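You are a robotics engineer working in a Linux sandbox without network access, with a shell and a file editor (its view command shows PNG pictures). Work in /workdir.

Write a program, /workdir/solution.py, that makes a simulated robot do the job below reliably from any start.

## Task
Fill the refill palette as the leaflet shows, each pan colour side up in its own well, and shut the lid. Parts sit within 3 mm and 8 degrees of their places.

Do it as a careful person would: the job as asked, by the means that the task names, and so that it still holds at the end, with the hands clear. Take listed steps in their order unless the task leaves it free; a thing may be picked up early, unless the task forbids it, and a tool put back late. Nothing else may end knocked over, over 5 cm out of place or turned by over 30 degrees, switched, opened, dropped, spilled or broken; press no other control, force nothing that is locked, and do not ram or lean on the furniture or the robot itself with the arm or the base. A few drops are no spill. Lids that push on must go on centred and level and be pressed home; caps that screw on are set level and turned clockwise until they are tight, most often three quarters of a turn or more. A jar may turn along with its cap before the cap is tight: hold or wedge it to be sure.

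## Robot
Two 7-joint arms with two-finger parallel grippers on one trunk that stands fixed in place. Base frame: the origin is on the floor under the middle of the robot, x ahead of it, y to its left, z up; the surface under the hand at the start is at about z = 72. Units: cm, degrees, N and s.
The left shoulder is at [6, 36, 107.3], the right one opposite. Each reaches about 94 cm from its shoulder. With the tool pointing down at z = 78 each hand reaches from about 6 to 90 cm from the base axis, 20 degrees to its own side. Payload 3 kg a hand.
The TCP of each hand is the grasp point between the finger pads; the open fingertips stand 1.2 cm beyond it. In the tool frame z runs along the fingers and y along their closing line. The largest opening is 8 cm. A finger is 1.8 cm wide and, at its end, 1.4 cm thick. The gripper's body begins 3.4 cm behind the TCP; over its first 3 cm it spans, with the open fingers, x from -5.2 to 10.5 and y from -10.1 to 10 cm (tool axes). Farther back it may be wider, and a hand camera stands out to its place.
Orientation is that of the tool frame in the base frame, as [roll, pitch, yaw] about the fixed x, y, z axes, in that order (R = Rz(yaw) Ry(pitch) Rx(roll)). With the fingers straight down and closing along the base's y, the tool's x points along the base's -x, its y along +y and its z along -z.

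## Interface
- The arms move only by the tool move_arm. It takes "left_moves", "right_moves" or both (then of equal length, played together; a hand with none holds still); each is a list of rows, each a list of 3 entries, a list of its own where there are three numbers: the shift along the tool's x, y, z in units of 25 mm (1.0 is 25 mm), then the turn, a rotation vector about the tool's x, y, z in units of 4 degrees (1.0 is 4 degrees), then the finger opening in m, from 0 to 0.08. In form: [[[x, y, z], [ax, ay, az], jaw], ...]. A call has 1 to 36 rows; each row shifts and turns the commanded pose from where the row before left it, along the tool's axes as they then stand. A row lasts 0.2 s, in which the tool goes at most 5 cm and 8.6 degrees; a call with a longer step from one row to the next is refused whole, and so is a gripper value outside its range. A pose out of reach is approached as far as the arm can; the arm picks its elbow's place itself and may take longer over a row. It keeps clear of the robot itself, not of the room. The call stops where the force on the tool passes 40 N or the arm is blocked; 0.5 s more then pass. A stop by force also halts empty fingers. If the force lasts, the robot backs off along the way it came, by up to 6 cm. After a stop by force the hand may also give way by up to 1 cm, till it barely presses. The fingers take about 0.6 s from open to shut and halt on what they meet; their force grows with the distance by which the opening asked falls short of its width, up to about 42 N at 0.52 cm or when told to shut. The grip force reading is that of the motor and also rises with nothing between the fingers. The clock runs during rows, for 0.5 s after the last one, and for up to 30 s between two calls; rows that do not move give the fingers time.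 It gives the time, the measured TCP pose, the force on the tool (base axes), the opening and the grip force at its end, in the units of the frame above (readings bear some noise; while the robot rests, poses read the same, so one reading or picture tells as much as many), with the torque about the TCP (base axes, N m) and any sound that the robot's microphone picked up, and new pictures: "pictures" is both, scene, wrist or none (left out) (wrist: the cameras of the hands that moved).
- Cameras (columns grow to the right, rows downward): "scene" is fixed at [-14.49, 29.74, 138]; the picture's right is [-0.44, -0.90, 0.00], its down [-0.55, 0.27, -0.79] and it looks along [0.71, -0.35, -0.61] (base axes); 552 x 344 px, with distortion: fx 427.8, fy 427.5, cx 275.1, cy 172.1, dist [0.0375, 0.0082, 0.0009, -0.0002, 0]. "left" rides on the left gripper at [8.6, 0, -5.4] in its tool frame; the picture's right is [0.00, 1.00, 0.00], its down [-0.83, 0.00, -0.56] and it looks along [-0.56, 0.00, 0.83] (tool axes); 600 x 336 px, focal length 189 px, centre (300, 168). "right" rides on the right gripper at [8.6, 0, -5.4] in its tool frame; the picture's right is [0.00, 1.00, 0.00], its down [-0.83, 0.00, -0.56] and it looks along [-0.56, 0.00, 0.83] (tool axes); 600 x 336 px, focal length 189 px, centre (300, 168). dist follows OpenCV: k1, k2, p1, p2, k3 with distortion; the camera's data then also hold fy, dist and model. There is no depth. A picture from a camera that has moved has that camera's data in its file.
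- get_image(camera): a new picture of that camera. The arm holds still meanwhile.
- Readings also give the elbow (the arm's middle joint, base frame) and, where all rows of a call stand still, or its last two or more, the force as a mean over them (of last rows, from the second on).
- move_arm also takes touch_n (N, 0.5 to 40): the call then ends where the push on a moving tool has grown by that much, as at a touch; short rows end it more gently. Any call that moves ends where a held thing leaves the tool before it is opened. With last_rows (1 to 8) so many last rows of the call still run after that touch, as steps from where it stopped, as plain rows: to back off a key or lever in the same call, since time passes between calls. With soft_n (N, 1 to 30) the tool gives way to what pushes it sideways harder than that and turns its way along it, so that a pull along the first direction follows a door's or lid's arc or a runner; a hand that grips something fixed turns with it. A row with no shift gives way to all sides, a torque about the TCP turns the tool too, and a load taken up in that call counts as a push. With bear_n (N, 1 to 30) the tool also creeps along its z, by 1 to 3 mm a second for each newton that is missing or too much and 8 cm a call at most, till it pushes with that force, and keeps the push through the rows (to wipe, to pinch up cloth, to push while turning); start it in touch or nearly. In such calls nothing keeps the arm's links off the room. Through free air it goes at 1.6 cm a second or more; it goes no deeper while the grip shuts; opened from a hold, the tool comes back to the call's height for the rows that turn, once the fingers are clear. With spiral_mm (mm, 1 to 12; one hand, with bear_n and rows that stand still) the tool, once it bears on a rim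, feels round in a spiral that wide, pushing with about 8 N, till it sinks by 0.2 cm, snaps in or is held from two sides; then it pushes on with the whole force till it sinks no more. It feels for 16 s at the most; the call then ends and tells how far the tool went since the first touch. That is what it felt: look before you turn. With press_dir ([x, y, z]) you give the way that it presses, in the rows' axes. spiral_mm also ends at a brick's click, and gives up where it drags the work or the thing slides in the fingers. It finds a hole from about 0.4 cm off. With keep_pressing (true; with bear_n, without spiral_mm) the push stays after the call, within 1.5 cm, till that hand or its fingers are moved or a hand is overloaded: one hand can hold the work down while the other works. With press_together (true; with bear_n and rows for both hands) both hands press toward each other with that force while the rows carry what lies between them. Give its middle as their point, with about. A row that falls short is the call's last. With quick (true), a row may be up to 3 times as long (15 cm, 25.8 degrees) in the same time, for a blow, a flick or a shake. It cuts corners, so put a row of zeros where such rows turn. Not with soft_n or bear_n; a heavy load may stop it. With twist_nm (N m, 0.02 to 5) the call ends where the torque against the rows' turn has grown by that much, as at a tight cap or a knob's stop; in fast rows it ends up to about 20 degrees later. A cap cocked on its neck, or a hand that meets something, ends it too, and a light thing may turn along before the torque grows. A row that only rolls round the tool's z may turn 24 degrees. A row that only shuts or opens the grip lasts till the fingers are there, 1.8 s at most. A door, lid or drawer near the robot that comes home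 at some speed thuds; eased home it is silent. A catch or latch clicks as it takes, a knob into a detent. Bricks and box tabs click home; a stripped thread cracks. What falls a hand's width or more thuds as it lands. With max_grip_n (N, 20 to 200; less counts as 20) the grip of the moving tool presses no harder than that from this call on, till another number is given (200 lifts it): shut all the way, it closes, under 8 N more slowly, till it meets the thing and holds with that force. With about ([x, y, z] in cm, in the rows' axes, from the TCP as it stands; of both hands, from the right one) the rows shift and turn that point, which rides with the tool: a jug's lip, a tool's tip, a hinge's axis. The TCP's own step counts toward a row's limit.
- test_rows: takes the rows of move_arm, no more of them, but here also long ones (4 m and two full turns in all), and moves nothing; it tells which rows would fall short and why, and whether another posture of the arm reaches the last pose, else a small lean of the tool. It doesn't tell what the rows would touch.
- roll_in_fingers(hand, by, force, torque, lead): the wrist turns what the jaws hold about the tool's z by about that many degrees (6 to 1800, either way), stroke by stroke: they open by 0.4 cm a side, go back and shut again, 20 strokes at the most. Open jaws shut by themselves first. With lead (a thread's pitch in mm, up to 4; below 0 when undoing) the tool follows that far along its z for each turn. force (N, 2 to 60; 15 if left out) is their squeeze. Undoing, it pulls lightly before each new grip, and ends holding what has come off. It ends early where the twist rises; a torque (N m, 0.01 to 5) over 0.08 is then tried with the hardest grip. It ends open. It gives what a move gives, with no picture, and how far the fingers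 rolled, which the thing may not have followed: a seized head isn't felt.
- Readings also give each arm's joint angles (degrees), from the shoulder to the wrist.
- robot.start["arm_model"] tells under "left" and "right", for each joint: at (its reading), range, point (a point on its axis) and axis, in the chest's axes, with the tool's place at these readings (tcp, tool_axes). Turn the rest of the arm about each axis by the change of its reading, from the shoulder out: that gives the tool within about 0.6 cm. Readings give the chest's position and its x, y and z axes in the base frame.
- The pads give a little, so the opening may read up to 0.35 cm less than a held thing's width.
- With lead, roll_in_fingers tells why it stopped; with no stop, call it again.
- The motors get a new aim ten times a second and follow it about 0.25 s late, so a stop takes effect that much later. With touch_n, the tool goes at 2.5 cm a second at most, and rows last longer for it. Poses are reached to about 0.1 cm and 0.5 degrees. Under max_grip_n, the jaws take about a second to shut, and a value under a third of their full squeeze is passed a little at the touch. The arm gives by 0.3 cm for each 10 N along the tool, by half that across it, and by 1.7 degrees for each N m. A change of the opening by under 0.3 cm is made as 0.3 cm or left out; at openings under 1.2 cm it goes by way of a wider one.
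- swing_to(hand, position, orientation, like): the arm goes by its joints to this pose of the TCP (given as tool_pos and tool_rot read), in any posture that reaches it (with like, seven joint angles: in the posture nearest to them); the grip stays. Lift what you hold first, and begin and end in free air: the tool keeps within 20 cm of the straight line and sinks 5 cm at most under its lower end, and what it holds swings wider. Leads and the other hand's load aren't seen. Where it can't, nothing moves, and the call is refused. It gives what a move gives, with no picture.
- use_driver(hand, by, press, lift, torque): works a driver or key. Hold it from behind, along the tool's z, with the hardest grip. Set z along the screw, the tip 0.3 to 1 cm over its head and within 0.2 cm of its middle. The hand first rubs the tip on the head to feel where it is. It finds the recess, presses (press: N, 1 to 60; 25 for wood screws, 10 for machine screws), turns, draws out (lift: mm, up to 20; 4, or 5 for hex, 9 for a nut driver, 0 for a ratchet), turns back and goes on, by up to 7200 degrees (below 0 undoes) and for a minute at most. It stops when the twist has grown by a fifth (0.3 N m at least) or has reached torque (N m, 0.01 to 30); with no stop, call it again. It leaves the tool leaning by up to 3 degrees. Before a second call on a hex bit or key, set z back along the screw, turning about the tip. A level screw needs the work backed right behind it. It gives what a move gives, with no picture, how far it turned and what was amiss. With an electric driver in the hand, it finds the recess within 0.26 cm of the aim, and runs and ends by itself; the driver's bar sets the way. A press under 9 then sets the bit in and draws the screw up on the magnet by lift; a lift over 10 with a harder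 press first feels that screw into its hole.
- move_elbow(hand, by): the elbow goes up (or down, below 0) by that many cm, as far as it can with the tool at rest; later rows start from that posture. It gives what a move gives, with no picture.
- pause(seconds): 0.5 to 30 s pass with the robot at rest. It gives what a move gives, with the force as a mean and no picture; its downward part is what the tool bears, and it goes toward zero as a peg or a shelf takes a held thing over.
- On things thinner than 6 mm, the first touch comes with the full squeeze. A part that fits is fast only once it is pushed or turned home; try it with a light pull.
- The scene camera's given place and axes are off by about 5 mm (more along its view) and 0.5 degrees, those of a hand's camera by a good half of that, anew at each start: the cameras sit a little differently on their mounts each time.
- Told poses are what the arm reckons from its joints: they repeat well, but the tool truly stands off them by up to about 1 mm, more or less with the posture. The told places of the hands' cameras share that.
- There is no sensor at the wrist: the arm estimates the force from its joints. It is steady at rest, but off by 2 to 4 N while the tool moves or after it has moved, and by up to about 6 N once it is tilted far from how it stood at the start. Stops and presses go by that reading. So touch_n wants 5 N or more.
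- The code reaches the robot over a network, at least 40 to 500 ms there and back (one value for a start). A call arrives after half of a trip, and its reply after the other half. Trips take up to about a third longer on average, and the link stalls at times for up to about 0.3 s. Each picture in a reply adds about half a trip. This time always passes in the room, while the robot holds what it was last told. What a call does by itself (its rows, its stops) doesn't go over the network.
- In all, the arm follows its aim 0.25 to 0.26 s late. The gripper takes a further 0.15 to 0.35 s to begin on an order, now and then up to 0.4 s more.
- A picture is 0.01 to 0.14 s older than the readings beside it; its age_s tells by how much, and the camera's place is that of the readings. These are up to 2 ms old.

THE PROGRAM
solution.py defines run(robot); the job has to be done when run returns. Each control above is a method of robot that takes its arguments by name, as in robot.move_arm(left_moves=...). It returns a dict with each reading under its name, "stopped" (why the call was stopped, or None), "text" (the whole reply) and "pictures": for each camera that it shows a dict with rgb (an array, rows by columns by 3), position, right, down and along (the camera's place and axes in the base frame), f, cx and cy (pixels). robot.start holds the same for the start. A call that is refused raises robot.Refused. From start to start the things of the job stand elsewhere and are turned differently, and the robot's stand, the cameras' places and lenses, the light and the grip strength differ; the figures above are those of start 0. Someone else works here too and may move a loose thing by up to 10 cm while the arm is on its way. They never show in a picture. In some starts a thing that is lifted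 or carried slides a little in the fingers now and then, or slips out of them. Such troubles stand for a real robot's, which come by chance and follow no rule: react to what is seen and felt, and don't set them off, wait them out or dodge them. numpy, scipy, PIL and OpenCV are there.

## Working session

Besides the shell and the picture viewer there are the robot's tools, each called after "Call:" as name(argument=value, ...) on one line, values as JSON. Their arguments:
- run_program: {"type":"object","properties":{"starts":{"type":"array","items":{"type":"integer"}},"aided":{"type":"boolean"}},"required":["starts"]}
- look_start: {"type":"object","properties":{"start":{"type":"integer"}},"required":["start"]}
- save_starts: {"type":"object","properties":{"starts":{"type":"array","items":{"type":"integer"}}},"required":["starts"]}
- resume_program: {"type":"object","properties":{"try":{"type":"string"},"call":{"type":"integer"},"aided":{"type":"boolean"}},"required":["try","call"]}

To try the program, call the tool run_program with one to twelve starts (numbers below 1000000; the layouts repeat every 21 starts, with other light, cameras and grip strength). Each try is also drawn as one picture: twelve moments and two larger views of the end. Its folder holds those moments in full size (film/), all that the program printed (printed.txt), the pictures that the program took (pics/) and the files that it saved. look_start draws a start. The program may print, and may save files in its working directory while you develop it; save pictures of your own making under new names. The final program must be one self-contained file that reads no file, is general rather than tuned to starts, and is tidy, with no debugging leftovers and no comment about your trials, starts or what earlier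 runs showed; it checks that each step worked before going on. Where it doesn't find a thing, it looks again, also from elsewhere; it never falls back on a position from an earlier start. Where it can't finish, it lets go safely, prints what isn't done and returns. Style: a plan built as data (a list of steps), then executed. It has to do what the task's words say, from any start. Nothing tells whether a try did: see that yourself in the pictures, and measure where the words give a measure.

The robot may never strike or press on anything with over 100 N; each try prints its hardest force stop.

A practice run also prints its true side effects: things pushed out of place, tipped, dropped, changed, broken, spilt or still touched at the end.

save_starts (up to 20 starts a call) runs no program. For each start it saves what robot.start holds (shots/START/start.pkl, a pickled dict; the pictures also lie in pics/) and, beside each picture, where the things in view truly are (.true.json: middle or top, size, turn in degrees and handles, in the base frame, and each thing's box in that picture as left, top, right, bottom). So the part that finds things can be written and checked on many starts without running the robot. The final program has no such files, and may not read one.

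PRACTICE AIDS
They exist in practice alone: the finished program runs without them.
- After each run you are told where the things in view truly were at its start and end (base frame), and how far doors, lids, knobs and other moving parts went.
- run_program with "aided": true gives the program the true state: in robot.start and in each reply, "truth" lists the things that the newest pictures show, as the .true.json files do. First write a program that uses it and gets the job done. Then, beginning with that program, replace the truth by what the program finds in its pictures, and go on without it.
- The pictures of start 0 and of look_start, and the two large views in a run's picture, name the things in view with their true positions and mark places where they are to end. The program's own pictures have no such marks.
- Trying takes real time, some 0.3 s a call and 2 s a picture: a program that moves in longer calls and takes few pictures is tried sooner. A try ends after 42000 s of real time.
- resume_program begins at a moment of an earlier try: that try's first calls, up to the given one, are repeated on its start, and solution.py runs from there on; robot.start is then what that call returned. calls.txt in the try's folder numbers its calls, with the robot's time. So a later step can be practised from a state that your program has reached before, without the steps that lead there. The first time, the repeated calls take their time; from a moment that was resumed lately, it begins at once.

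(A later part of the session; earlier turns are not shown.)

```bash
cd /workdir && cat src/p2.py
```

```text
# ---------------------------------------------------------------------- vision


class View:
    """A picture of a hand camera; `mount` is that camera's error on its bracket."""

    def __init__(self, picture, opening, mount):
        self.rgb = np.asarray(picture["rgb"], np.float32)
        self.focal = picture["f"]
        self.centre = np.array([picture["cx"], picture["cy"]]) - 0.5
        left, _, right = np.linalg.svd(np.array([picture[k] for k in ("right", "down", "along")]).T)
        self.told = np.array(picture["position"], float), left @ right
        self.remount(mount)
        self.shown = self.beside_fingers(opening)

    def remount(self, mount):
        position, axes = self.told
        self.position = position + axes @ mount[:3]
        self.axes = axes @ Rotation.from_rotvec(mount[3:], degrees=True).as_matrix()

    def beside_fingers(self, opening):
        """The pixels that the gripper does not cover."""
        shown = np.ones(self.rgb.shape[:2], np.uint8)
        for side in (-1, 1):
            for block in FINGER_BLOCKS:
                corners = np.array([[x, side * (opening / 2 + y), z] for x, y, z in block])
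                local = (corners - CAMERA) @ CAMERA_AXES
                pixels = local[:, :2] / local[:, 2:] * self.focal + self.centre
                cv2.fillConvexPoly(shown, cv2.convexHull(pixels.round().astype(np.int32)), 0)
        shown[int(0.92 * len(shown)):] = 0
        return shown

    def project(self, points):
        local = (points - self.position) @ self.axes
        return local[..., :2] / np.maximum(local[..., 2:], 1e-3) * self.focal + self.centre

    def ray(self, pixels):
        local = np.concatenate([(pixels - self.centre) / self.focal, np.ones_like(pixels[..., :1])], -1)
        return unit(local @ self.axes.T)

    def colours(self, points):
        """The colours at a grid of points; NaN where the picture does not show them."""
        pixels = np.clip(self.project(points), -9, 9999).astype(np.float32)
        found = cv2.remap(self.rgb, pixels, None, cv2.INTER_CUBIC, borderMode=cv2.BORDER_REPLICATE)
        found[cv2.remap(self.shown, pixels, None, cv2.INTER_NEAREST) == 0] = np.nan
        return found

    def shows(self, point):
        return bool(np.isfinite(self.colours(np.reshape(point[:3], (1, 1, 3)))).all())

    def without(self, boxes):
        """The same view, less all that lies on or behind these boxes."""
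        view = copy.copy(self)
        rays = self.ray(np.dstack(np.indices(self.shown.shape, float)[::-1]))
        for box in boxes:
            start, along = (self.position - box.middle) @ box.axes, rays @ box.axes + 1e-9
            first, second = ((side * (box.half + 0.25) - start) / along for side in (-1, 1))
            enter, leave = np.minimum(first, second).max(-1), np.maximum(first, second).min(-1)
            view.shown = view.shown & (leave < np.maximum(enter, 0))
        return view


def grid(half, step):
    """A grid of (x, y) about the origin; x runs along the columns and y along the rows."""
    xs, ys = (np.arange(-round(h / step), round(h / step) + 1) * step for h in half)
    return np.stack(np.meshgrid(xs, ys), -1)


def median(values, axis=0):
    """The median of what is not NaN."""
    ordered = np.sort(values, axis)
    count = np.isfinite(values).sum(axis, keepdims=True)
    low, high = (np.take_along_axis(ordered, k // 2, axis) for k in (np.maximum(count - 1, 0), count))
    return ((low + high) / 2).squeeze(axis)


def mosaic(views, points):
    return median(np.array([view.colours(points) for view in views]))


def logs(colours):
    return np.log(np.maximum(colours, 0) + 15.0)


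def chroma(colours):
    red, green, blue = np.moveaxis(logs(colours), -1, 0)
    return np.stack([red - green, (red + green) / 2 - blue], -1)


def peaks(score, spacing, least):
    """Rows and columns of the local maxima, the best first."""
    rows, columns = np.nonzero((score >= ndimage.maximum_filter(score, spacing)) & (score > least))
    order = np.argsort(-score[rows, columns])
    return list(zip(rows[order], columns[order]))


def step_edge(strips):
    """How much the colour changes along each strip."""
    return np.linalg.norm(ndimage.gaussian_filter1d(logs(strips), 2.0, axis=1, order=1), axis=-1) * 10


def bright_edge(strips):
    """How much each strip brightens outward."""
    return ndimage.gaussian_filter1d(np.sqrt(np.abs(strips.mean(-1))), 2.0, axis=1, order=1) * 2


def face_edge(strips, face):
    """How fast each strip departs from the colour `face`, where it first does so."""
    unlike = np.linalg.norm(strips - face, axis=-1) / (face.mean() + 60)
    reached = ndimage.maximum_filter1d(np.nan_to_num(unlike), 15, axis=1, origin=7) + 0 * unlike
    inside = 1 / (1 + (np.roll(unlike, 12, axis=1) / 0.4) ** 4)
    return ndimage.gaussian_filter1d(reached, 2.0, axis=1, order=1) * 10 * inside


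def face_colour(view, shape, spot):
    return median(view.colours(to_world(spot, [0.4 * outline(shape.face)[0]]))[0])


def fit_outline(view, spot, half, circular, response, reach=0.5, swing=6.0):
    """Move an outline from `spot` onto the picture's edges, in the spot's plane.

    Returns the new spot, the share of each side that lies on an edge, and by
    how much the outline had to grow.
    """
    points, normals = outline(half, circular)
    lever = np.radians(points[:, 0] * normals[:, 1] - points[:, 1] * normals[:, 0])
    effect = np.c_[normals, lever, np.ones(len(points))]
    index = np.arange(len(points))
    spot, step = np.array(spot, float), 0.02
    for span, turn in ((reach, swing), (0.1, 0.0)):
        offsets = np.arange(-span - 0.5, span + 0.5, step)
        strips = points[:, None] + normals[:, None] * offsets[:, None]
        strength = np.maximum(np.nan_to_num(response(view.colours(to_world(spot, strips)))), 0)
        shifts = np.linspace(-span, span, 2 * int(span / 0.08) + 1)
        turns = np.linspace(-turn, turn, 2 * int(turn * half[0] / 5) + 1)
        trials = np.stack(np.meshgrid(shifts, shifts, turns, [0.0]), -1).reshape(-1, 4)
        where = np.clip(np.round((trials @ effect.T - offsets[0]) / step), 8, len(offsets) - 9).astype(int)
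        support = ndimage.uniform_filter1d(strength / (strength + 0.4), 3, axis=1)[index, where]
        window = where[support.sum(1).argmax()][:, None] + np.arange(-6, 7)
        top = window[index, strength[index[:, None], window].argmax(1)]
        before, peak, after = (strength[index, top + k] for k in (-1, 0, 1))
        edge = (peak > 0.08) & (peak >= before) & (peak >= after)
        found = offsets[top] + step * (after - before) / (2 * np.maximum(2 * peak - before - after, 1e-6))
        trust = edge * peak / (peak + 0.2)
        weight = trust
        for _ in range(5):
            change = np.linalg.solve((effect.T * weight) @ effect + np.diag([0.01, 0.01, 1e-5, 0.05]),
                                     effect.T @ (weight * found))
            miss = found - effect @ change
            weight = trust / (1 + (miss / 0.03) ** 2)
        spot = np.array([*to_world(spot, change[:2]), spot[3] + change[2]])
    return spot, (edge & (np.abs(miss) < 0.07)).reshape(4, -1).mean(1), change[3]


def spot_palette(views, middle, half, yaws, filled):
    """The palette's rough spot within `half` of `middle`, and how well its pattern of colours fits there."""
    step, border = 0.25, 52
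    field = grid(np.add(half, border * step), step) + middle[:2]
    picture = chroma(mosaic(views, np.dstack([field, np.full(field.shape[:2], FLOOR + len(filled) / len(WELLS))])))
    picture = np.where(np.isnan(picture), chroma(TRAY_COLOUR), picture).astype(np.float32)
    picture = cv2.GaussianBlur(picture, (0, 0), 1.5)
    local = grid((border * step,) * 2, step)
    pattern = np.zeros(local.shape, np.float32)
    for well in CHIPPED:
        size = well.shape.half[0] if well in filled else well.shape.chip
        pattern[np.abs(local - well.place).max(-1) < size] = chroma(np.array(well.colour)) - chroma(TRAY_COLOUR)
    pattern = cv2.GaussianBlur(pattern, (0, 0), 1.5)
    tray = (np.abs(local) < TRAY - 0.7).all(-1).astype(np.float32)
    inner = np.s_[border:-border, border:-border]
    best = None, -np.inf
    for yaw in yaws:
        turn = cv2.getRotationMatrix2D((border, border), -float(yaw), 1)
        mask, wanted = (cv2.warpAffine(image, turn, tray.shape) for image in (tray / tray.sum(), pattern))
        wanted -= (wanted * mask[..., None]).sum((0, 1))
        match = sum(cv2.filter2D(picture[..., k], -1, wanted[..., k] * mask) for k in (0, 1))
        spread = cv2.filter2D((picture ** 2).sum(-1), -1, mask) - (cv2.filter2D(picture, -1, mask) ** 2).sum(-1)
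        score = (match / np.sqrt((np.abs(spread) + 1e-3) * ((wanted ** 2).sum(-1) * mask).sum()))[inner]
        at = np.unravel_index(score.argmax(), score.shape)
        if score[at] > best[1]:
            best = np.array([*field[inner][at], FLOOR, yaw]), float(score[at])
    return best


def sight_chips(view, palette, wells, reach):
    """(well, pixel) for the middle of each of these wells' chips that shows clearly."""
    sightings = []
    for well in wells:
        guess = spot_in(palette, well.place, FLOOR)
        if not well.shape.chip or not view.shows(guess):
            continue
        spot, shares, growth = fit_outline(view, guess, (well.shape.chip,) * 2, False, step_edge, reach, 0.0)
        if shares.min() > 0.6 and abs(growth) < 0.08:
            sightings.append((well, view.project(spot[:3])))
    return sightings


def calibrate(views, palette, mount, filled):
    """The palette's spot and the camera's mount that best explain the chips in these views."""
    empty = [well for well in CHIPPED if well not in filled]
    guesses = [spot_palette([view], palette, (1.5, 1.5), palette[3] + np.arange(-3, 4), filled)[0] for view in views]
    for reach in (0.4, 0.2):
        seen = [(view, sight_chips(view, guess, empty, reach)) for view, guess in zip(views, guesses)]
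        seen = [(view, np.array([w.place for w, _ in chips]), np.array([p for _, p in chips]))
                for view, chips in seen if len(chips) >= 4]
        if len(seen) < 2:
            return None

        def misses(guess):
            spot, sags = np.array([guess[0], guess[1], FLOOR, guess[2]]), guess[9:].reshape(-1, 3)
            for view in views:
                view.remount(guess[3:9])
            return np.concatenate([(view.project(to_world(spot, places) + sag) - pixels).ravel() / 0.15
                                   for (view, places, pixels), sag in zip(seen, sags)]
                                  + [guess[3:9] / 0.3, guess[9:] / 0.03])

        fit = least_squares(misses, np.r_[palette[[0, 1, 3]], mount, np.zeros(3 * len(seen))], loss="soft_l1")
        error = np.median(np.abs(misses(fit.x)))
        palette, mount = np.array([fit.x[0], fit.x[1], FLOOR, fit.x[2]]), fit.x[3:9]
        guesses = [palette] * len(views)
        log('cal', [len(s[1]) for s in seen], error, palette, mount, np.abs(fit.x[9:]).max())  #DBG
    return (palette, mount) if error < 2 else None


def tray_light(views, palette):
    """The light's colour, as the camera renders it on the tray."""
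    places = [[(x, y) for x in (-8.2, -4.1, 0, 4.1, 8.2) for y in (3.2, -0.7)]]
    light = median(mosaic(views, to_world(at_height(palette, DECK), places))[0]) / TRAY_COLOUR
    return light / light.mean()


@dataclass(eq=False)
class Find:
    """Something that looks like a part."""
    shape: Shape
    spot: np.ndarray
    score: float
    colour: np.ndarray    # as it would look in the tray's light

    def mismatch(self, colour):
        colour = np.asarray(colour, float)
        hue = np.linalg.norm(chroma(self.colour) - chroma(colour))
        return float(np.hypot(hue, 0.7 * (logs(self.colour) - logs(colour)).mean()))

    def passes_for(self, well):
        """Whether no other well's colour suits it clearly better."""
        least = min(self.mismatch(other.colour) for other in WELLS if other.shape is self.shape)
        return self.mismatch(well.colour) < min(least + 0.1, 0.6)


def search_parts(views, middle, half, light, base=TABLE, shapes=(SQUARE, ROUND, STICK)):
    """Everything with a part's outline and a plain face that lies on the height `base`."""
    step, border = 0.15, 24
    field = grid(np.add(half, border * step), step) + middle[:2]
    picture = mosaic(views, np.dstack([field, np.full(field.shape[:2], base + 0.95)])) / light
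    tones = logs(picture).astype(np.float32)
    dx, dy = (np.nan_to_num(ndimage.gaussian_filter(tones, (0.7, 0.7, 0), order=order))
              for order in ((0, 1, 0), (1, 0, 0)))
    slopes = [np.linalg.norm(dx * np.cos(a) + dy * np.sin(a), axis=-1) for a in np.arange(12) * np.pi / 12]
    slopes = [(slope / (slope + 0.08)).astype(np.float32) for slope in slopes]
    edges = [cv2.dilate(slopes[k] - 0.6 * slopes[k - 6], np.ones((2, 2))) for k in range(12)]
    busy = np.where(np.isnan(tones[..., 0]), 1, np.maximum(slopes[0], slopes[6]))
    rows, columns = np.array(busy.shape) - 2 * border

    def shifted(image, point):
        column, row = np.round(point / step).astype(int) + border
        return image[row:row + rows, column:column + columns]

    finds = []
    for shape in shapes:
        rim = np.add(shape.face, 0.07 * (shape is not STICK))
        points, normals = (part[1::3] for part in outline(rim, shape is ROUND))
        inside = np.unique(points * [0.5, 0.0 if shape is STICK else 0.5], axis=0)
        yaws = np.arange(0, shape.period or 1, 5 if shape is STICK else 10)
        scores = []
        for yaw in yaws:
            turn = turned("z", yaw)[:2, :2].T
            bins = np.round((np.degrees(np.arctan2(normals[:, 1], normals[:, 0])) + yaw) / 15).astype(int) % 12
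            sides = np.array([shifted(edges[k], point) for k, point in zip(bins, points @ turn)])
            sides = sides.reshape(4, -1, rows, columns).mean(1)
            plain = np.mean([shifted(busy, point) for point in inside @ turn], 0)
            scores.append(0.5 * sides.mean(0) + 0.5 * sides.min(0) - (0.2 if shape is STICK else 0.5) * plain)
        best = np.max(scores, 0)
        for row, column in peaks(best, 15, 0.1)[:60]:
            yaw = yaws[np.argmax([score[row, column] for score in scores])]
            spot = np.array([*field[row + border, column + border], base + shape.height, yaw])
            around = outline(np.add(shape.half, 1.1), shape is not STICK)[0]
            face, table = (median(mosaic(views, to_world(spot, part[None]))[0]) / light for part in (inside, around))
            if base == TABLE and not chroma(table)[0] > 0.08:
                continue
            shade = table.mean() / TRAY_COLOUR.mean() / (TABLE_SHADE if base == TABLE else 1.0)
            if shape is STICK:
                tips = mosaic(views, to_world(spot, [[(x, 0, -0.2) for x in (-3.6, 3.6)]]))[0] / light
                if not (tips.mean(1) > max(0.9 * table.mean(), 1.5 * face.mean())).all():
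                    continue
                face = face * shade * np.mean(STICK_COLOUR) / face.mean()
            if np.isfinite(shade * face.sum()):
                finds.append(Find(shape, spot, float(best[row, column]), face / shade))
    return finds


def find_lid(views, palette, light):
    """The lid's angle, from the green of its frame; None where the frame does not show."""
    along = np.linspace(0, 1, 24)[:, None]
    x, y = TRAY[0] - 0.2, 0.2 - LID_LENGTH
    bars = np.vstack([np.add(a, along * np.subtract(b, a)) for a, b in (
        ((-x, y), (x, y)), ((-x, y / 3), (-x, y)), ((x, y / 3), (x, y)))])
    frame = np.vstack([np.c_[bars, np.full(len(bars), depth)] for depth in (0.15, 0.45, 0.75)])
    angles = np.arange(-4, 135, 0.5)
    hinge, axes = lid_frame(palette, angles)
    colours = np.concatenate([view.colours(hinge + frame @ axes.transpose(0, 2, 1)) for view in views], 1)
    green = np.clip(0.2 - chroma(colours / light)[..., 0] / 0.2, 0, 1)
    score = np.nansum(green, 1) / (np.isfinite(green).sum(1) + 20)
    log('lid', score.max(), np.median(score), angles[score.argmax()])  #DBG
    if score.max() < 0.15 + 2 * np.median(score):
        return None
    weight = np.maximum(score - 0.8 * score.max(), 0) * (np.abs(angles - angles[score.argmax()]) < 6)
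    return float(angles @ weight / weight.sum())


def find_leaflet(views, light, palette):
    """The spot of the leaflet's foot, where pale paper rises from the ruddy table; None without one."""
    edge = LEAFLET_WIDTH / 2
    rim = np.array([(x, 0, 0, -1) for x in np.linspace(1 - edge, edge - 1, 16)]
                   + [(side * edge, y, side, 0) for side in (-1, 1) for y in (2, 5, 8, 11, 14)])

    def contrast(feet, gap):
        tones = []
        for side in (-1, 1):
            local = np.c_[rim[:, :2] + side * gap * rim[:, 2:], np.zeros(len(rim))]
            points = feet[:, None, :3] + local @ leaflet_axes(feet[:, 3]).transpose(0, 2, 1)
            tones.append(np.array([np.clip(chroma(view.colours(points) / light)[..., 0], 0.09, 0.17)
                                   for view in views]))
        step = np.nan_to_num(median((tones[1] - tones[0]) / 0.08))
        return np.where(rim[:, 2] == 0, 1.0, 0.7) @ step.T / len(rim)

    def printed(foot):
        """How well the views agree on what is printed on the sheet."""
        sheet = foot[:3] + (grid((edge - 2, 8), 0.4) + (0, 10)) @ leaflet_axes(foot[3]).T[:2]
        inks = [chroma(view.colours(sheet)).reshape(-1, 2) for view in views]
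        inks = np.array([np.nan_to_num(ink - median(ink)).ravel() for ink in inks])
        agreement = inks @ inks.T
        return (agreement.sum() - agreement.trace()) / (agreement.trace() + 50)

    trials = np.array([(*(palette[:2] + shift), TABLE, np.degrees(np.arctan2(shift[1], shift[0])) - 90 + turn)
                       for shift in grid((54, 54), 3.0).reshape(-1, 2) if 12 < np.hypot(*shift) < 54
                       for turn in range(-60, 61, 10)])
    feet = []
    for foot in trials[np.argsort(-contrast(trials, 2.5))[:400]]:
        if len(feet) < 14 and all(apart(foot, other) > 8 for other in feet):
            feet.append(foot)
    feet = np.array(feet)
    nudges = np.array([(x, y, 0, 2 * t) for x in (-1, 0, 1) for y in (-1, 0, 1) for t in (-1, 0, 1)])
    for size in np.repeat([2.0, 1.0, 0.5, 0.25], 3):
        trials = feet[:, None] + nudges * size
        scores = contrast(trials.reshape(-1, 4), size).reshape(len(feet), -1)
        feet = trials[np.arange(len(feet)), scores.argmax(1)]
    scores = contrast(feet, 0.8) * np.clip([printed(foot) for foot in feet], 0, 1)
    return feet[scores.argmax()] if scores.max() > 0.15 else None


def find_clutter(views, light, known):
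    """Boxes around strongly coloured things that stand on the table, other than the `known` boxes."""
    step = 0.5
    field = grid((45, 55), step) + (65, 5)
    table = median(chroma(mosaic(views, np.dstack([field, np.full(field.shape[:2], TABLE)])) / light).reshape(-1, 2))
    boxes, solid = [], np.ones(field.shape[:2], bool)
    for z in TABLE + np.arange(1.2, 17, 1.5):
        points = np.dstack([field, np.full(field.shape[:2], z)])
        hues = np.array([chroma(view.colours(points) / light) - table for view in views])
        shown = np.isfinite(hues[..., 0])
        odd = shown & ndimage.maximum_filter((hues > 0.2).any(-1), (1, 3, 3))
        borne = ndimage.binary_dilation(solid, iterations=3)
        solid = borne & (odd.sum(0) >= np.maximum(3, 0.85 * shown.sum(0)))
        for box in known:
            solid &= box.distance(points * [1, 1, 0] + [0, 0, TABLE]) > 1.0
        labels, count = ndimage.label(solid)
        for label in range(1, count + 1):
            cells = field[labels == label].astype(np.float32)
            if len(cells) >= 3:
                (x, y), size, yaw = cv2.minAreaRect(cells)
                boxes.append(Box(np.array([x, y, z]), turned("z", yaw), np.r_[np.array(size) / 2 + 0.2, 1.3]))
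    return boxes


def assign_parts(finds, wells):
    """For each well the find that is its part, where there is a likely one."""
    kept = []
    for find in sorted(finds, key=lambda find: -find.score):
        plausible = min(find.mismatch(well.colour) for well in WELLS if well.shape is find.shape) < 0.6
        if plausible and all(apart(find.spot, other.spot) > 1.9 for other in kept):
            kept.append(find)
    cost = np.full((len(wells), len(kept) + len(wells)), 0.3)
    cost[:, :len(kept)] = [[find.mismatch(well.colour) - find.score if find.shape is well.shape else 9
                            for find in kept] for well in wells]
    return {wells[i]: kept[j] for i, j in zip(*linear_sum_assignment(cost)) if j < len(kept)}


def fit_part(view, shape, spot, reach=0.4, swing=8.0):
    """A level part's exact spot, starting from a rough one; None if its outline is not there."""
    response = bright_edge if shape is STICK else partial(face_edge, face=face_colour(view, shape, spot))
    found, shares, growth = fit_outline(view, spot, shape.face, shape is ROUND, response, reach,
                                        swing if shape.period else 0.0)
    if shape is STICK:   # the dark end that faces the camera makes the handle seem longer that way
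        along, _, above = to_local(found, view.position)
        found[:3] = to_world(found, (-0.12 * np.clip(along / above, -1, 1), 0))
    log('fit', shape.name, found, to_local(spot, found)[:2], found[3] - spot[3], shares, growth)  #DBG
    return found if shares.mean() > 0.6 and (shares[:2] + shares[2:]).min() > 0.9 and abs(growth) < 0.12 else None


def fit_askew(views, shape, spot):
    """The spot of a part that may lie at any height and aslant, the height of its highest edge, and the fit."""
    dice = np.random.default_rng(0)
    points, normals = (part[1::2] for part in outline(shape.face, shape is ROUND))
    gaps = np.repeat([-0.25, -0.06, 0.06, 0.25], len(points))[:, None]
    points, normals = np.tile(points, (4, 1)), np.tile(normals, (4, 1))
    weights = np.tile(-np.sign(gaps[:, 0]), (len(views), 1))
    if shape is STICK:   # a flank that faces the camera is as dark as the top
        weights *= [((to_local(spot, view.position)[:2] - points) * normals).sum(1) < 0.5 for view in views]
    faces = [face_colour(view, shape, spot) for view in views]
    slant = 4.0 if shape is STICK else 10.0
    pose, spread = np.r_[spot, 0, 0, 0], np.array([0.3, 0.3, 0.4, 6.0, slant, 10.0 * (shape is not STICK), 0.04])
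    for _ in range(18):
        trials = pose + spread * dice.normal(size=(400, 7))
        axes = turned("z", trials[:, 3]) @ turned("y", trials[:, 4]) @ turned("x", trials[:, 5])
        rings = points + (gaps + np.clip(trials[:, 6, None, None], -0.15, 0.1)) * normals
        places = trials[:, None, :3] + rings @ axes.transpose(0, 2, 1)[:, :2]
        unlike = np.array([np.linalg.norm(view.colours(places) - face, axis=-1) / (0.15 * face.mean() + 10)
                           for view, face in zip(views, faces)])
        shown = np.einsum("vtp,vp->t", np.isfinite(unlike), np.abs(weights)).max() + 10
        scores = np.einsum("vtp,vp->t", np.nan_to_num(2 / (1 + unlike ** 2) - 1), weights) / shown
        best = np.argsort(-scores)[:40]
        pose, spread = trials[best].mean(0), 1.15 * trials[best].std(0)
    return pose[:4], pose[2] + shape.half[0] * np.sin(np.radians(np.hypot(*pose[4:6]))), scores[best].mean()


def fit_palette(view, palette, filled, focus):
    """The palette's spot as this view shows it, truest near the well `focus`; None if it is not there."""
    marks = {well: np.r_[well.place, well.shape.height * (well in filled)] for well in CHIPPED}
    expected = [well for well in CHIPPED if view.shows(to_world(palette, marks[well]))]
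    seen = sight_chips(view, palette, [well for well in expected if well not in filled], 0.5)
    pans = [(well, fit_part(view, well.shape, np.r_[to_world(palette, marks[well]), palette[3]], 0.5, 0.0))
            for well in expected if well in filled]
    seen += [(well, view.project(spot[:3])) for well, spot in pans if spot is not None]
    if len(seen) < max(0.4 * len(expected), 2):
        return None
    places, pixels = np.array([marks[well] for well, _ in seen]), np.array([pixel for _, pixel in seen])
    doubts = 0.1 + 0.02 * np.linalg.norm(places[:, :2] - focus.place, axis=1) + 0.6 * places[:, 2]

    def misses(spot):
        return np.r_[((view.project(to_world(spot, places)) - pixels) / doubts[:, None]).ravel(),
                     (spot - at_height(palette, FLOOR)) / (1.0, 1.0, 0.04, 1.0)]

    fit = least_squares(misses, palette, loss="soft_l1")
    log('palette', fit.x, fit.x - palette, len(seen), len(expected), focus in [w for w, _ in seen], np.abs(fit.fun[:-4]).mean())  #DBG
    return fit.x if np.median(np.abs(fit.fun[:-4])) < 3 else None
```

```bash
cd /workdir && cat src/p3.py src/p4.py src/p5.py
```

```text
# -------------------------------------------------------------- the arm's room
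#
# A pose of a hand is (x, y, z, heading, tilt): the TCP, the heading of the side
# that bears the camera, and how far that side is raised.


def tool_axes(poses):
    poses = np.asarray(poses, float)
    return turned("z", poses[..., 3]) @ np.diag([1.0, -1, -1]) @ turned("y", poses[..., 4])


def rods(*parts):
    """Balls (x, y, z, radius) along rods that are given as (end, end, radius)."""
    balls = []
    for a, b, radius in parts:
        count = int(np.ceil(np.linalg.norm(np.subtract(b, a)) / max(radius, 0.9))) + 1
        balls += [(*point, radius) for point in np.linspace(a, b, count)]
    return np.array(balls)


HAND_BALLS = rods(
    ((0, -8.2, -5.5), (0, 8.2, -5.5), 2.1), ((0, -8.2, -8.2), (0, 8.2, -8.2), 2.1),
    *[((x, y, -4.3), (x, y, -9.4), 1.0) for x in (-1.2, 1.2) for y in (-9.3, 9.3)],
    *[((-4.6, -1.2, z), (-4.6, 1.2, z), 0.65) for z in (-4.8, -6.0, -7.2)],
    ((2, 0, -7), (8, 0, -6.6), 1.3), ((9.4, -0.4, -6.3), (9.4, 0.4, -6.3), 1.9),
    ((0, 0, -13), (0, 0, -23), 4.7), ((-3, 3, -13.2), (-4.4, 4.4, -13.2), 2.9))
FINGER_BALLS = rods(*[((x, y, 0.85), (x, y, -0.8), 0.35) for x in (-0.55, 0.55) for y in (0.35, 1.1)],
                    ((0, 1.0, -1.4), (0, 1.7, -3.0), 1.0))


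SWIVEL = 13.0         # how far the elbow may swing out of the arm's upright plane
ELBOW_LIMIT = -36.5   # a wall runs close along the robot's right side
WALL = Box.spanning(np.zeros(3), np.eye(3), (-60, -90, 0), (140, -48, 200))


class Arm:
    """What an arm reaches and where its links are, with the elbow up."""

    def __init__(self, name, start):
        model = start["arm_model"][name]
        joints = np.array(model["point"], float)
        self.name = name
        self.side = 1 if name == "left" else -1
        self.shoulder = joints[0] + start["chest position"]
        self.model = (np.array(model["at"], float), np.vstack([joints, model["tcp"]]) + start["chest position"],
                      unit(np.array(model["axis"], float)))
        self.upper, self.lower, _ = np.linalg.norm(joints[[3, 4, 6]] - joints[[0, 3, 4]], axis=1)
        across = np.cross(model["axis"][5], model["axis"][6])
        self.offset = abs((joints[6] - joints[4]) @ across)
        self.stem = abs((model["tcp"] - joints[4]) @ model["axis"][6])
        self.crook = np.arccos(abs(unit(joints[4] - joints[3]) @ model["axis"][4]))
        self.roll_range = model["range"][6]
        self.rest = np.array([34.0, self.side * 35.0, 114.0, 180.0, 0.0])
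        self.mishaps = []   # poses that did not work out

    def misgivings(self, poses):
        """An extra cost for poses like those that did not work out."""
        return sum(8.0 * (effort(poses, mishap) < HOVER + 1.5) for mishap in self.mishaps)

    def chain(self, postures):
        """For rows of joint angles: the elbow, its swivel out of the arm's upright plane, and the Jacobian."""
        angles, points, axes = self.model
        points, axes = np.tile(points, (len(postures), 1, 1)), np.tile(axes, (len(postures), 1, 1))
        for k, angle in enumerate((postures - angles).T):
            turn = Rotation.from_rotvec(-axes[:, k] * angle[:, None], degrees=True).as_matrix()
            points[:, k + 1:] = (points[:, k + 1:] - points[:, k, None]) @ turn + points[:, k, None]
            axes[:, k + 1:] = axes[:, k + 1:] @ turn
        line, elbow = unit(points[:, 4] - self.shoulder), points[:, 3] - self.shoulder
        up = unit([0, 0, 1] - line * line[:, 2:])
        swivel = np.degrees(np.arctan2(self.side * (np.cross(up, line) * elbow).sum(1), (up * elbow).sum(1)))
        jacobian = np.concatenate([np.cross(axes, points[:, 7:] - points[:, :7]) / 100, axes], 2).transpose(0, 2, 1)
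        return points[:, 3], swivel, jacobian

    def swivelled(self, posture, swivels):
        """The postures that leave the tool where it is, with the elbow at these swivels."""
        postures = np.tile(posture, (len(swivels), 1))
        for _ in range(25):
            _, swivel, jacobian = self.chain(postures)
            idle = np.linalg.svd(jacobian)[2][:, -1]
            rate = self.chain(postures + idle)[1] - swivel
            postures += idle * np.clip((swivels - swivel) / rate, -4, 4)[:, None]
        return postures

    def elbow_strain(self, postures, poses):
        """For each posture and each row, how far the elbow will be from where it belongs; over 1 is too far."""
        axes = tool_axes(poses)
        turns = Rotation.from_matrix(axes[1:] @ axes[:-1].transpose(0, 2, 1)).as_rotvec()
        strains = []
        for twist in np.c_[np.diff(poses[:, :3], axis=0) / 100, turns]:
            for _ in range(2):
                elbow, swivel, jacobian = self.chain(postures)
                postures = postures + np.degrees(np.linalg.pinv(jacobian) @ twist) / 2
            strains.append(np.maximum(np.abs(swivel) / SWIVEL, 1 - (elbow[:, 1] - ELBOW_LIMIT) / 4))
        return np.transpose(strains)

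    def links(self, poses, axes):
        """Balls along the wrist and the forearm, and by how many degrees (or the like) each pose is within reach."""
        down = axes[..., 2]
        knuckle = poses[:, :3] - self.stem * down
        level = unit((knuckle - self.shoulder) * [1, 1, 0])
        forearm = unit(level + [0, 0, -0.3])
        for _ in range(4):
            aim = forearm + 0.25 * level + [0, 0, 0.12]
            outward = unit(aim - (aim * down).sum(-1, keepdims=True) * down)
            wrist = knuckle - self.offset * outward
            span = np.linalg.norm(wrist - self.shoulder, axis=-1, keepdims=True)
            line = (wrist - self.shoulder) / span
            bend = self.crook + np.arccos(np.clip(
                (self.lower ** 2 + span ** 2 - self.upper ** 2) / (2 * self.lower * span), -1, 1))
            forearm = line * np.cos(bend) - unit([0, 0, 1] - line * line[:, 2:]) * np.sin(bend)
        expected = poses[:, 3] - 180 - np.degrees(np.arctan2(level[:, 1], level[:, 0]))
        roll = np.degrees(np.arctan2(-(outward * axes[..., 1]).sum(-1), -(outward * axes[..., 0]).sum(-1)))
        roll = self.side * (expected + wrap(roll - expected))
        pitch = np.degrees(np.arctan2((forearm * outward).sum(-1), (forearm * down).sum(-1)))
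        slack = np.min([roll - self.roll_range[0] - 10, self.roll_range[1] - 10 - roll, pitch, 160 - pitch,
                        (self.upper + self.lower - 0.5 - span[:, 0]) * 8, (span[:, 0] - 27) * 4,
                        ((outward * level).sum(-1) - 0.3) * 100], 0)
        centres = []
        for twist in np.radians([-20, 0, 20]):   # the elbow may stand a little to one side
            out = outward * np.cos(twist) + np.cross(outward, down) * np.sin(twist)
            wrist, bulge = knuckle - self.offset * out, np.cross(out, down)
            centres += [wrist + k * bulge for k in (0, 4, 8)] + [wrist + 4 * out]
            centres += [wrist - k * forearm + max(0, 7 - k / 4) * bulge for k in (6, 12, 18, 24, 30)]
        self.expected_roll = roll  #DBG
        return np.stack(centres, 1), 5.2, slack

    def check(self, poses, boxes, opening, load=(), least=0.0):
        """For each pose the clearance to the boxes and the joints' slack; with less than `least` it is out of reach."""
        poses = np.atleast_2d(poses)
        fingers = FINGER_BALLS + [0, opening / 2, 0, -0.35]   # the camera guides the fingers closely
        balls = np.vstack([HAND_BALLS, fingers, fingers * [1, -1, 1, 1], np.reshape(load, (-1, 4))])
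        axes = tool_axes(poses)
        links, thickness, slack = self.links(poses, axes)
        centres = np.concatenate([poses[:, None, :3] + balls[:, :3] @ axes.transpose(0, 2, 1), links], 1)
        radii = np.r_[balls[:, 3], np.full(links.shape[1], thickness)]
        low, high = (centres - radii[:, None]).min(1), (centres + radii[:, None]).max(1)
        body = np.r_[:len(HAND_BALLS), len(balls):len(radii)]
        room = np.minimum((centres[:, body, 2] - radii[body]).min(1) - TABLE, 5.0)
        for box in boxes:
            extent = np.abs(box.axes) @ box.half + 5.0
            near = (slack > least) & (low < box.middle + extent).all(1) & (high > box.middle - extent).all(1)
            if near.any():
                room[near] = np.minimum(room[near], (box.distance(centres[near]) - radii).min(1))
        return np.where(slack > least, room, -np.inf), slack


def effort(a, b):
    """How far it is from pose to pose, with turns counted as the hand's ends feel them."""
    change = np.asarray(b) - a
    return np.linalg.norm(change[..., :3], axis=-1) + 0.2 * np.linalg.norm(change[..., 3:], axis=-1)


def between(a, b, step):
    return np.linspace(a, b, int(np.ceil(effort(a, b) / step)) + 1)


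def find_way(room, start, goal, carry_height=None):
    """Poses that lead from start to goal, with `room(poses)` left all along; None if there are none.

    With a carry height, the way keeps to it where it can, so that what slips out has no far way to fall.
    """
    dice = np.random.default_rng(0)
    ends = np.array([start, goal], float)
    end_room = np.maximum(room(ends), -3.0) - 0.25

    def passable(a, b, margin, levels=8):
        """For pairs of poses, by halving; only close to an end in a tight place may the way be as tight."""
        a, b = np.broadcast_arrays(np.atleast_2d(a), np.atleast_2d(b))
        free = np.ones(len(a), bool)
        for parts in 2 ** np.arange(1, levels + 1):
            unsure = free & (effort(a, b) > 0.6 * parts)
            if unsure.any():
                shares = np.arange(1, parts, 2)[:, None] / parts
                poses = (a[unsure, None] + shares * (b - a)[unsure, None]).reshape(-1, 5)
                need = np.minimum((end_room + 0.08 * effort(poses[:, None], ends)).min(1), margin)
                free[unsure] = (room(poses) > need).reshape(-1, len(shares)).all(1)
        return free

    def cost(a, b):
        rise = 0 if carry_height is None else np.maximum((a[..., 2] + b[..., 2]) / 2 - carry_height, 0)
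        return (effort(a, b) + 4 * (a != b).any(-1)) * (1 + rise / 3)

    if passable(start, goal, 1.5):
        return [goal]
    for count, margin in ((200, 1.5), (600, 0.7)):
        near = dice.integers(2, size=count)
        shares = dice.random((count, 2)) * (dice.random((count, 2)) < 0.4)
        nodes = ends[near] + shares[:, [0, 0, 0, 1, 1]] * (ends[1 - near] - ends[near])
        nodes[:, :2] += dice.normal(size=(count, 2)) * dice.choice([0, 3, 10, 18], (count, 1))
        nodes[:, 2] = np.minimum(nodes[:, 2] + dice.choice([0, 0, 0, 3, 8, 14, 20, 26], count), 116)
        nodes[:, 3] += dice.normal(size=count) * dice.choice([0, 0, 0, 40], count)
        nodes = nodes[room(nodes) > margin + 0.3]
        firsts, lasts = (np.vstack([end, nodes[passable(end, nodes, margin)]]) for end in ends)
        totals = cost(start, firsts)[:, None] + cost(firsts[:, None], lasts) + cost(lasts, goal)
        ranks = np.unique(np.geomspace(1, totals.size, 8 * count).astype(int)) - 1
        for batch in np.array_split(np.argsort(totals, axis=None)[ranks], 8):
            a, b = firsts[batch // len(lasts)], lasts[batch % len(lasts)]
            for k in np.nonzero(passable(a, b, margin, 3))[0]:
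                if passable(a[k], b[k], margin):
                    way = [start, a[k], b[k], goal]
                    return [pose for before, pose in zip(way, way[1:]) if (pose != before).any()]
    return None
# ---------------------------------------------------------------------- grasps

HOVER = 3.7        # height of a carried part's hand over its grasp
BITE = 0.42        # how far the fingers reach down a part that goes into a well
FETCH_BITE = 0.72  # the same for a part that is only moved on the table
ROOM = 0.55        # the least clearance at a grasp
FEELING = [(0, 0), (0.13, 0), (-0.13, 0), (0, 0.13), (0, -0.13), (0.26, 0), (-0.26, 0),
           (0.13, 0.13), (-0.13, -0.13), (0.13, -0.13), (-0.13, 0.13), (0.4, 0), (-0.4, 0)]


@dataclass(frozen=True)
class Grip:
    """How the fingers sit on a part."""
    tilt: float
    shift: float    # of the TCP toward the camera's side
    bite: float

    def poses(self, tops, headings):
        """The hand's poses on a part whose top's middle is at `tops`."""
        tops, heading = np.broadcast_arrays(np.asarray(tops, float)[..., :3], np.asarray(headings, float)[..., None])
        heading, tilt = heading[..., 0], np.radians(self.tilt)
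        tcp = tops + turned("z", heading) @ [self.shift, 0, 1.2 * np.cos(tilt) + 0.9 * abs(np.sin(tilt)) - self.bite]
        return np.concatenate([tcp, heading[..., None], np.full_like(heading, self.tilt)[..., None]], -1)

    def load(self, shape):
        """Balls, in the tool's frame, around a part that is held like this."""
        x, y = np.subtract(shape.half, 0.4)
        balls = rods(*[((-x, side * y, -0.5), (x, side * y, -0.5), 0.5) for side in (-1, 1)])
        pose = self.poses(np.zeros(3), 0)
        return np.c_[(balls[:, :3] - pose[:3]) @ tool_axes(pose), balls[:, 3]]


@dataclass
class Move:
    """One way to take a part and bring it somewhere."""
    cost: float
    hand: Arm
    grip: Grip
    skew: float       # of the jaws against the part's sides
    source: np.ndarray
    target: np.ndarray


@dataclass
class Hold:
    """A part in the fingers."""
    well: Well
    move: Move
    spot: np.ndarray    # relative to the hand


SEATING_GRIPS = [Grip(tilt, shift, BITE) for tilt, shift in (
    (0, 0), (0, 0.4), (-4, 0.4), (-8, 0.4), (-6, 0), (6, 0), (12, 0))]
FETCH_GRIPS = [Grip(tilt, 0, FETCH_BITE) for tilt in (0, -10, -18, 10, 20, 28, 35, 42, 50, 58)]
STRAY_GRIPS = [Grip(tilt, 0, bite) for tilt in (0, -8, 10, 20, 35) for bite in (0.8, 0.6, 0.45, 0.3, 0.15)] + SEATING_GRIPS


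def raised(poses, by=HOVER):
    return poses + np.array([0, 0, by, 0, 0])


def headings_on(period, yaw):
    """All headings that differ from the yaw by whole periods; without a period, every 15 degrees."""
    period = period or 15.0
    return np.arange(yaw % period - 180, 420, period)


def opening_for(shape, skew=0.0):
    """How wide the jaws come down around a part."""
    skew = np.radians(abs(skew))
    return 2 * (shape.half[1] * np.cos(skew) + min(shape.half[0], 1.3) * np.sin(skew)) + 1.1


def grasp_costs(arm, poses, boxes, opening):
    """What speaks against coming straight down to each pose; infinite where it cannot be done."""
    room, slack = arm.check(poses, boxes, opening)
    for lift in (HOVER / 2, HOVER):
        usable = room > ROOM
        if usable.any():
            above = arm.check(raised(poses[usable], lift), boxes, opening)
            room[usable], slack[usable] = np.minimum((room[usable], slack[usable]), above)
    costs = 6 / np.clip(room, ROOM, 2.5) + np.maximum(15 - slack, 0) / 4
    return np.where(room > ROOM, costs + arm.misgivings(poses), np.inf)

# ------------------------------------------------------------------- the hands


GUARD = 8.0    # the push, in N, at which a hand stops where it may meet something


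class Trouble(Exception):
    """A step did not go as planned."""


class Slipped(Trouble):
    """A well's part has left the fingers near a place."""

    def __init__(self, well, place):
        super().__init__("the part slipped out")
        self.well, self.place = well, place


class Hand(Arm):
    """One arm of the robot, with its gripper and its camera."""

    def __init__(self, name, robot):
        super().__init__(name, robot.start)
        self.robot = robot
        self.mount = np.zeros(6)
        self.calibrated = False
        self.jaw = 8.0
        self.hold = None
        self.clicks = 0
        self.note(robot.start)

    def note(self, reading):
        self.reading = reading
        self.axes = Rotation.from_euler("xyz", reading[f"{self.name}_tool_rot"], degrees=True).as_matrix()
        self.width = reading[f"{self.name}_width"]
        self.clicks += "click" in (reading.get("heard") or "")
        tcp = np.array(reading[f"{self.name}_tool_pos"], float)
        outward = np.degrees(np.arctan2(*(tcp - self.shoulder)[1::-1]))
        about = 180 + outward + self.side * reading[f"{self.name}_joint angles"][6]
        heading = np.degrees(np.arctan2(self.axes[0, 1], -self.axes[1, 1]))
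        self.pose = np.array([*tcp, about + wrap(heading - about), np.degrees(np.arcsin(self.axes[2, 0]))])
        if self.hold and (self.width < 0.4 or "left the tool" in (reading["stopped"] or "")):
            well, self.hold = self.hold.well, None
            log('SLIP', well.name, self.pose, reading['stopped'], reading['time_s'])  #DBG
            raise Slipped(well, at_height(self.pose, DECK))

    def play(self, poses, **options):
        """Go through poses that lie one row apart. Returns why the arm stopped, if it did."""
        tcps = np.vstack([self.pose, *poses])[:, :3]
        axes = np.concatenate([self.axes[None], tool_axes(poses)])
        shifts = np.einsum("nij,ni->nj", axes[:-1], np.diff(tcps, axis=0)) / 2.5
        turns = Rotation.from_matrix(axes[:-1].transpose(0, 2, 1) @ axes[1:]).as_rotvec(degrees=True) / 4
        rows = [[shift, turn, self.jaw / 100] for shift, turn in zip(shifts.tolist(), turns.tolist())]
        for first in range(0, len(rows), 36):
            self.note(self.robot.move_arm(**{f"{self.name}_moves": rows[first:first + 36]}, **options))
            if self.reading["stopped"]:
                break
        log('play', self.name, len(rows), self.pose, 'err', self.pose - poses[-1], self.width, self.reading[self.name + '_wrist_force'], self.reading['stopped'], 't', self.reading['time_s'], 'sw', self.chain(np.array([self.reading[self.name + '_joint angles']]))[1][0], 'ey', self.reading[self.name + '_elbow'][1], 'twist', self.links(self.pose[None], self.axes[None]) and self.reading[self.name + '_joint angles'][6] - self.expected_roll[0], self.reading.get('heard') or '')  #DBG
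        return self.reading["stopped"]

    def straight(self, goal, step=1.0, **options):
        return self.play(np.vstack([between(self.pose, goal, step)[1:-1], goal]), **options)

    def lead(self, goal, step=1.0, **options):
        """Go straight to a pose where nothing should be in the way."""
        self.expect_free(self.straight(goal, step, **options))

    def expect_free(self, stopped):
        if stopped:
            raise Trouble(f"the {self.name} hand was stopped: {stopped}")

    def settle(self, goal, tolerance):
        """Take out what friction in the joints has left over."""
        for _ in range(3):
            if effort(self.pose, goal) < tolerance:
                break
            self.lead(goal, touch_n=GUARD)

    def travel(self, goal, boxes, opening=None):
        """Go to a pose around the boxes, slowly where they are near."""
        widest = self.width if opening is None else max(self.width, opening)
        load = self.hold.move.grip.load(self.hold.well.shape) if self.hold else ()
        least = min(self.check([self.pose, goal], [], widest)[1].min() - 2, 0)

        def room(poses):
            return self.check(poses, boxes, widest, load, least)[0]

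        way = find_way(room, self.pose, goal, min(self.pose[2], goal[2]) if self.hold else None)
        if way is None:
            self.mishaps.append(goal)
            raise Trouble(f"the {self.name} hand finds no way")
        log('way', np.array(way).round(1).tolist())  #DBG
        poses = []
        for a, b in zip([self.pose] + way, way):
            fine = between(a, b, 0.2)
            pace = np.clip(1.5 * ndimage.minimum_filter1d(room(fine), 41), 1.0, 3.0 if self.hold else 4.2)
            rows = np.maximum(effort(a, b) / pace, np.abs(b - a)[3:].sum() / 7.5)
            clock = np.r_[0, np.cumsum(rows[1:] / (len(fine) - 1))] if len(fine) > 1 else np.zeros(1)
            shares = np.interp(np.linspace(0, clock[-1], int(clock[-1]) + 2), clock, np.linspace(0, 1, len(fine)))
            poses += [a + share * (b - a) for share in shares[1:]] + [b]
        if opening is not None:
            self.jaw = opening
        while poses:
            count = self.mind_elbow(poses)
            self.expect_free(self.play(np.array(poses[:count])))
            poses = poses[count:]
        self.settle(goal, 0.5)
        if effort(self.pose, goal) > 1.0:
            self.mishaps.append(goal)
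            raise Trouble(f"the {self.name} hand fell short")

    def mind_elbow(self, poses):
        """Set the elbow so that it stays where it belongs along these rows. Returns for how many it will."""
        now = np.array(self.reading[f"{self.name}_joint angles"], float)
        postures, poses = now[None], np.vstack([self.pose, poses])
        strains = self.elbow_strain(postures, poses)
        if strains.max() > 1:
            postures = np.vstack([now, self.swivelled(now, np.linspace(-0.9, 0.9, 7) * SWIVEL)])
            strains = self.elbow_strain(postures, poses)
        lasting = np.cumprod(strains <= 1, axis=1).sum(1)
        best = np.argmax(lasting - np.minimum(strains.max(1), 3) / 4)
        if best:
            log('elbow', self.chain(postures)[1].round(1), lasting, strains.max(1), best, postures[best] - now)  #DBG
            before = self.pose  #DBG
            self.note(self.robot.swing_to(hand=self.name, position=self.reading[f"{self.name}_tool_pos"],
                                          orientation=self.reading[f"{self.name}_tool_rot"],
                                          like=postures[best].tolist()))
            log('swung', self.pose - before, self.reading[self.name + '_joint angles'] - postures[best], self.reading['stopped'], self.reading['time_s'])  #DBG
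            self.expect_free(self.reading["stopped"])
        return max(lasting[best], 4)

    def set_jaws(self, opening, aside=0.0):
        """Open or shut the fingers and wait for them; 0 grips gently. The hand moves `aside` along their line."""
        self.jaw = opening
        for shift in (aside, 0, 0):
            before = self.width
            rows = [[[0, y / 2.5, 0], [0, 0, 0], opening / 100] for y in (shift, 0, 0, 0)]
            self.note(self.robot.move_arm(**{f"{self.name}_moves": rows}, max_grip_n=20))
            log('jaws', opening, self.width, self.reading[self.name + '_grasp_force'], self.reading['stopped'], self.pose)  #DBG
            gripping = opening == 0 and self.reading[f"{self.name}_grasp_force"] > 14
            if gripping or abs(self.width - opening) < 0.15 or abs(self.width - before) < 0.03:
                break

    def look(self, spare=0.0):
        """A new view; `spare` uncovers that much more between the fingers."""
        picture = self.robot.get_image(camera=self.name)["pictures"][self.name]
        return View(picture, self.width + spare, self.mount)

    def from_world(self, spot):
        """A level thing's spot relative to the hand."""
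        return np.r_[(spot[:3] - self.pose[:3]) @ self.axes, spot[3] - self.pose[3]]

    def to_world(self, held):
        return np.r_[self.pose[:3] + self.axes @ held[:3], held[3] + self.pose[3]]


def looking(target, headings, tilt, distance):
    """Poses whose camera has the target at that distance, in the free part of its picture."""
    poses = np.array([(0, 0, 0, heading, tilt) for heading in headings], float)
    poses[:, :3] = target[:3] - tool_axes(poses) @ (CAMERA + distance * unit(CAMERA_AXES @ [0, -0.15, 1]))
    return poses
```

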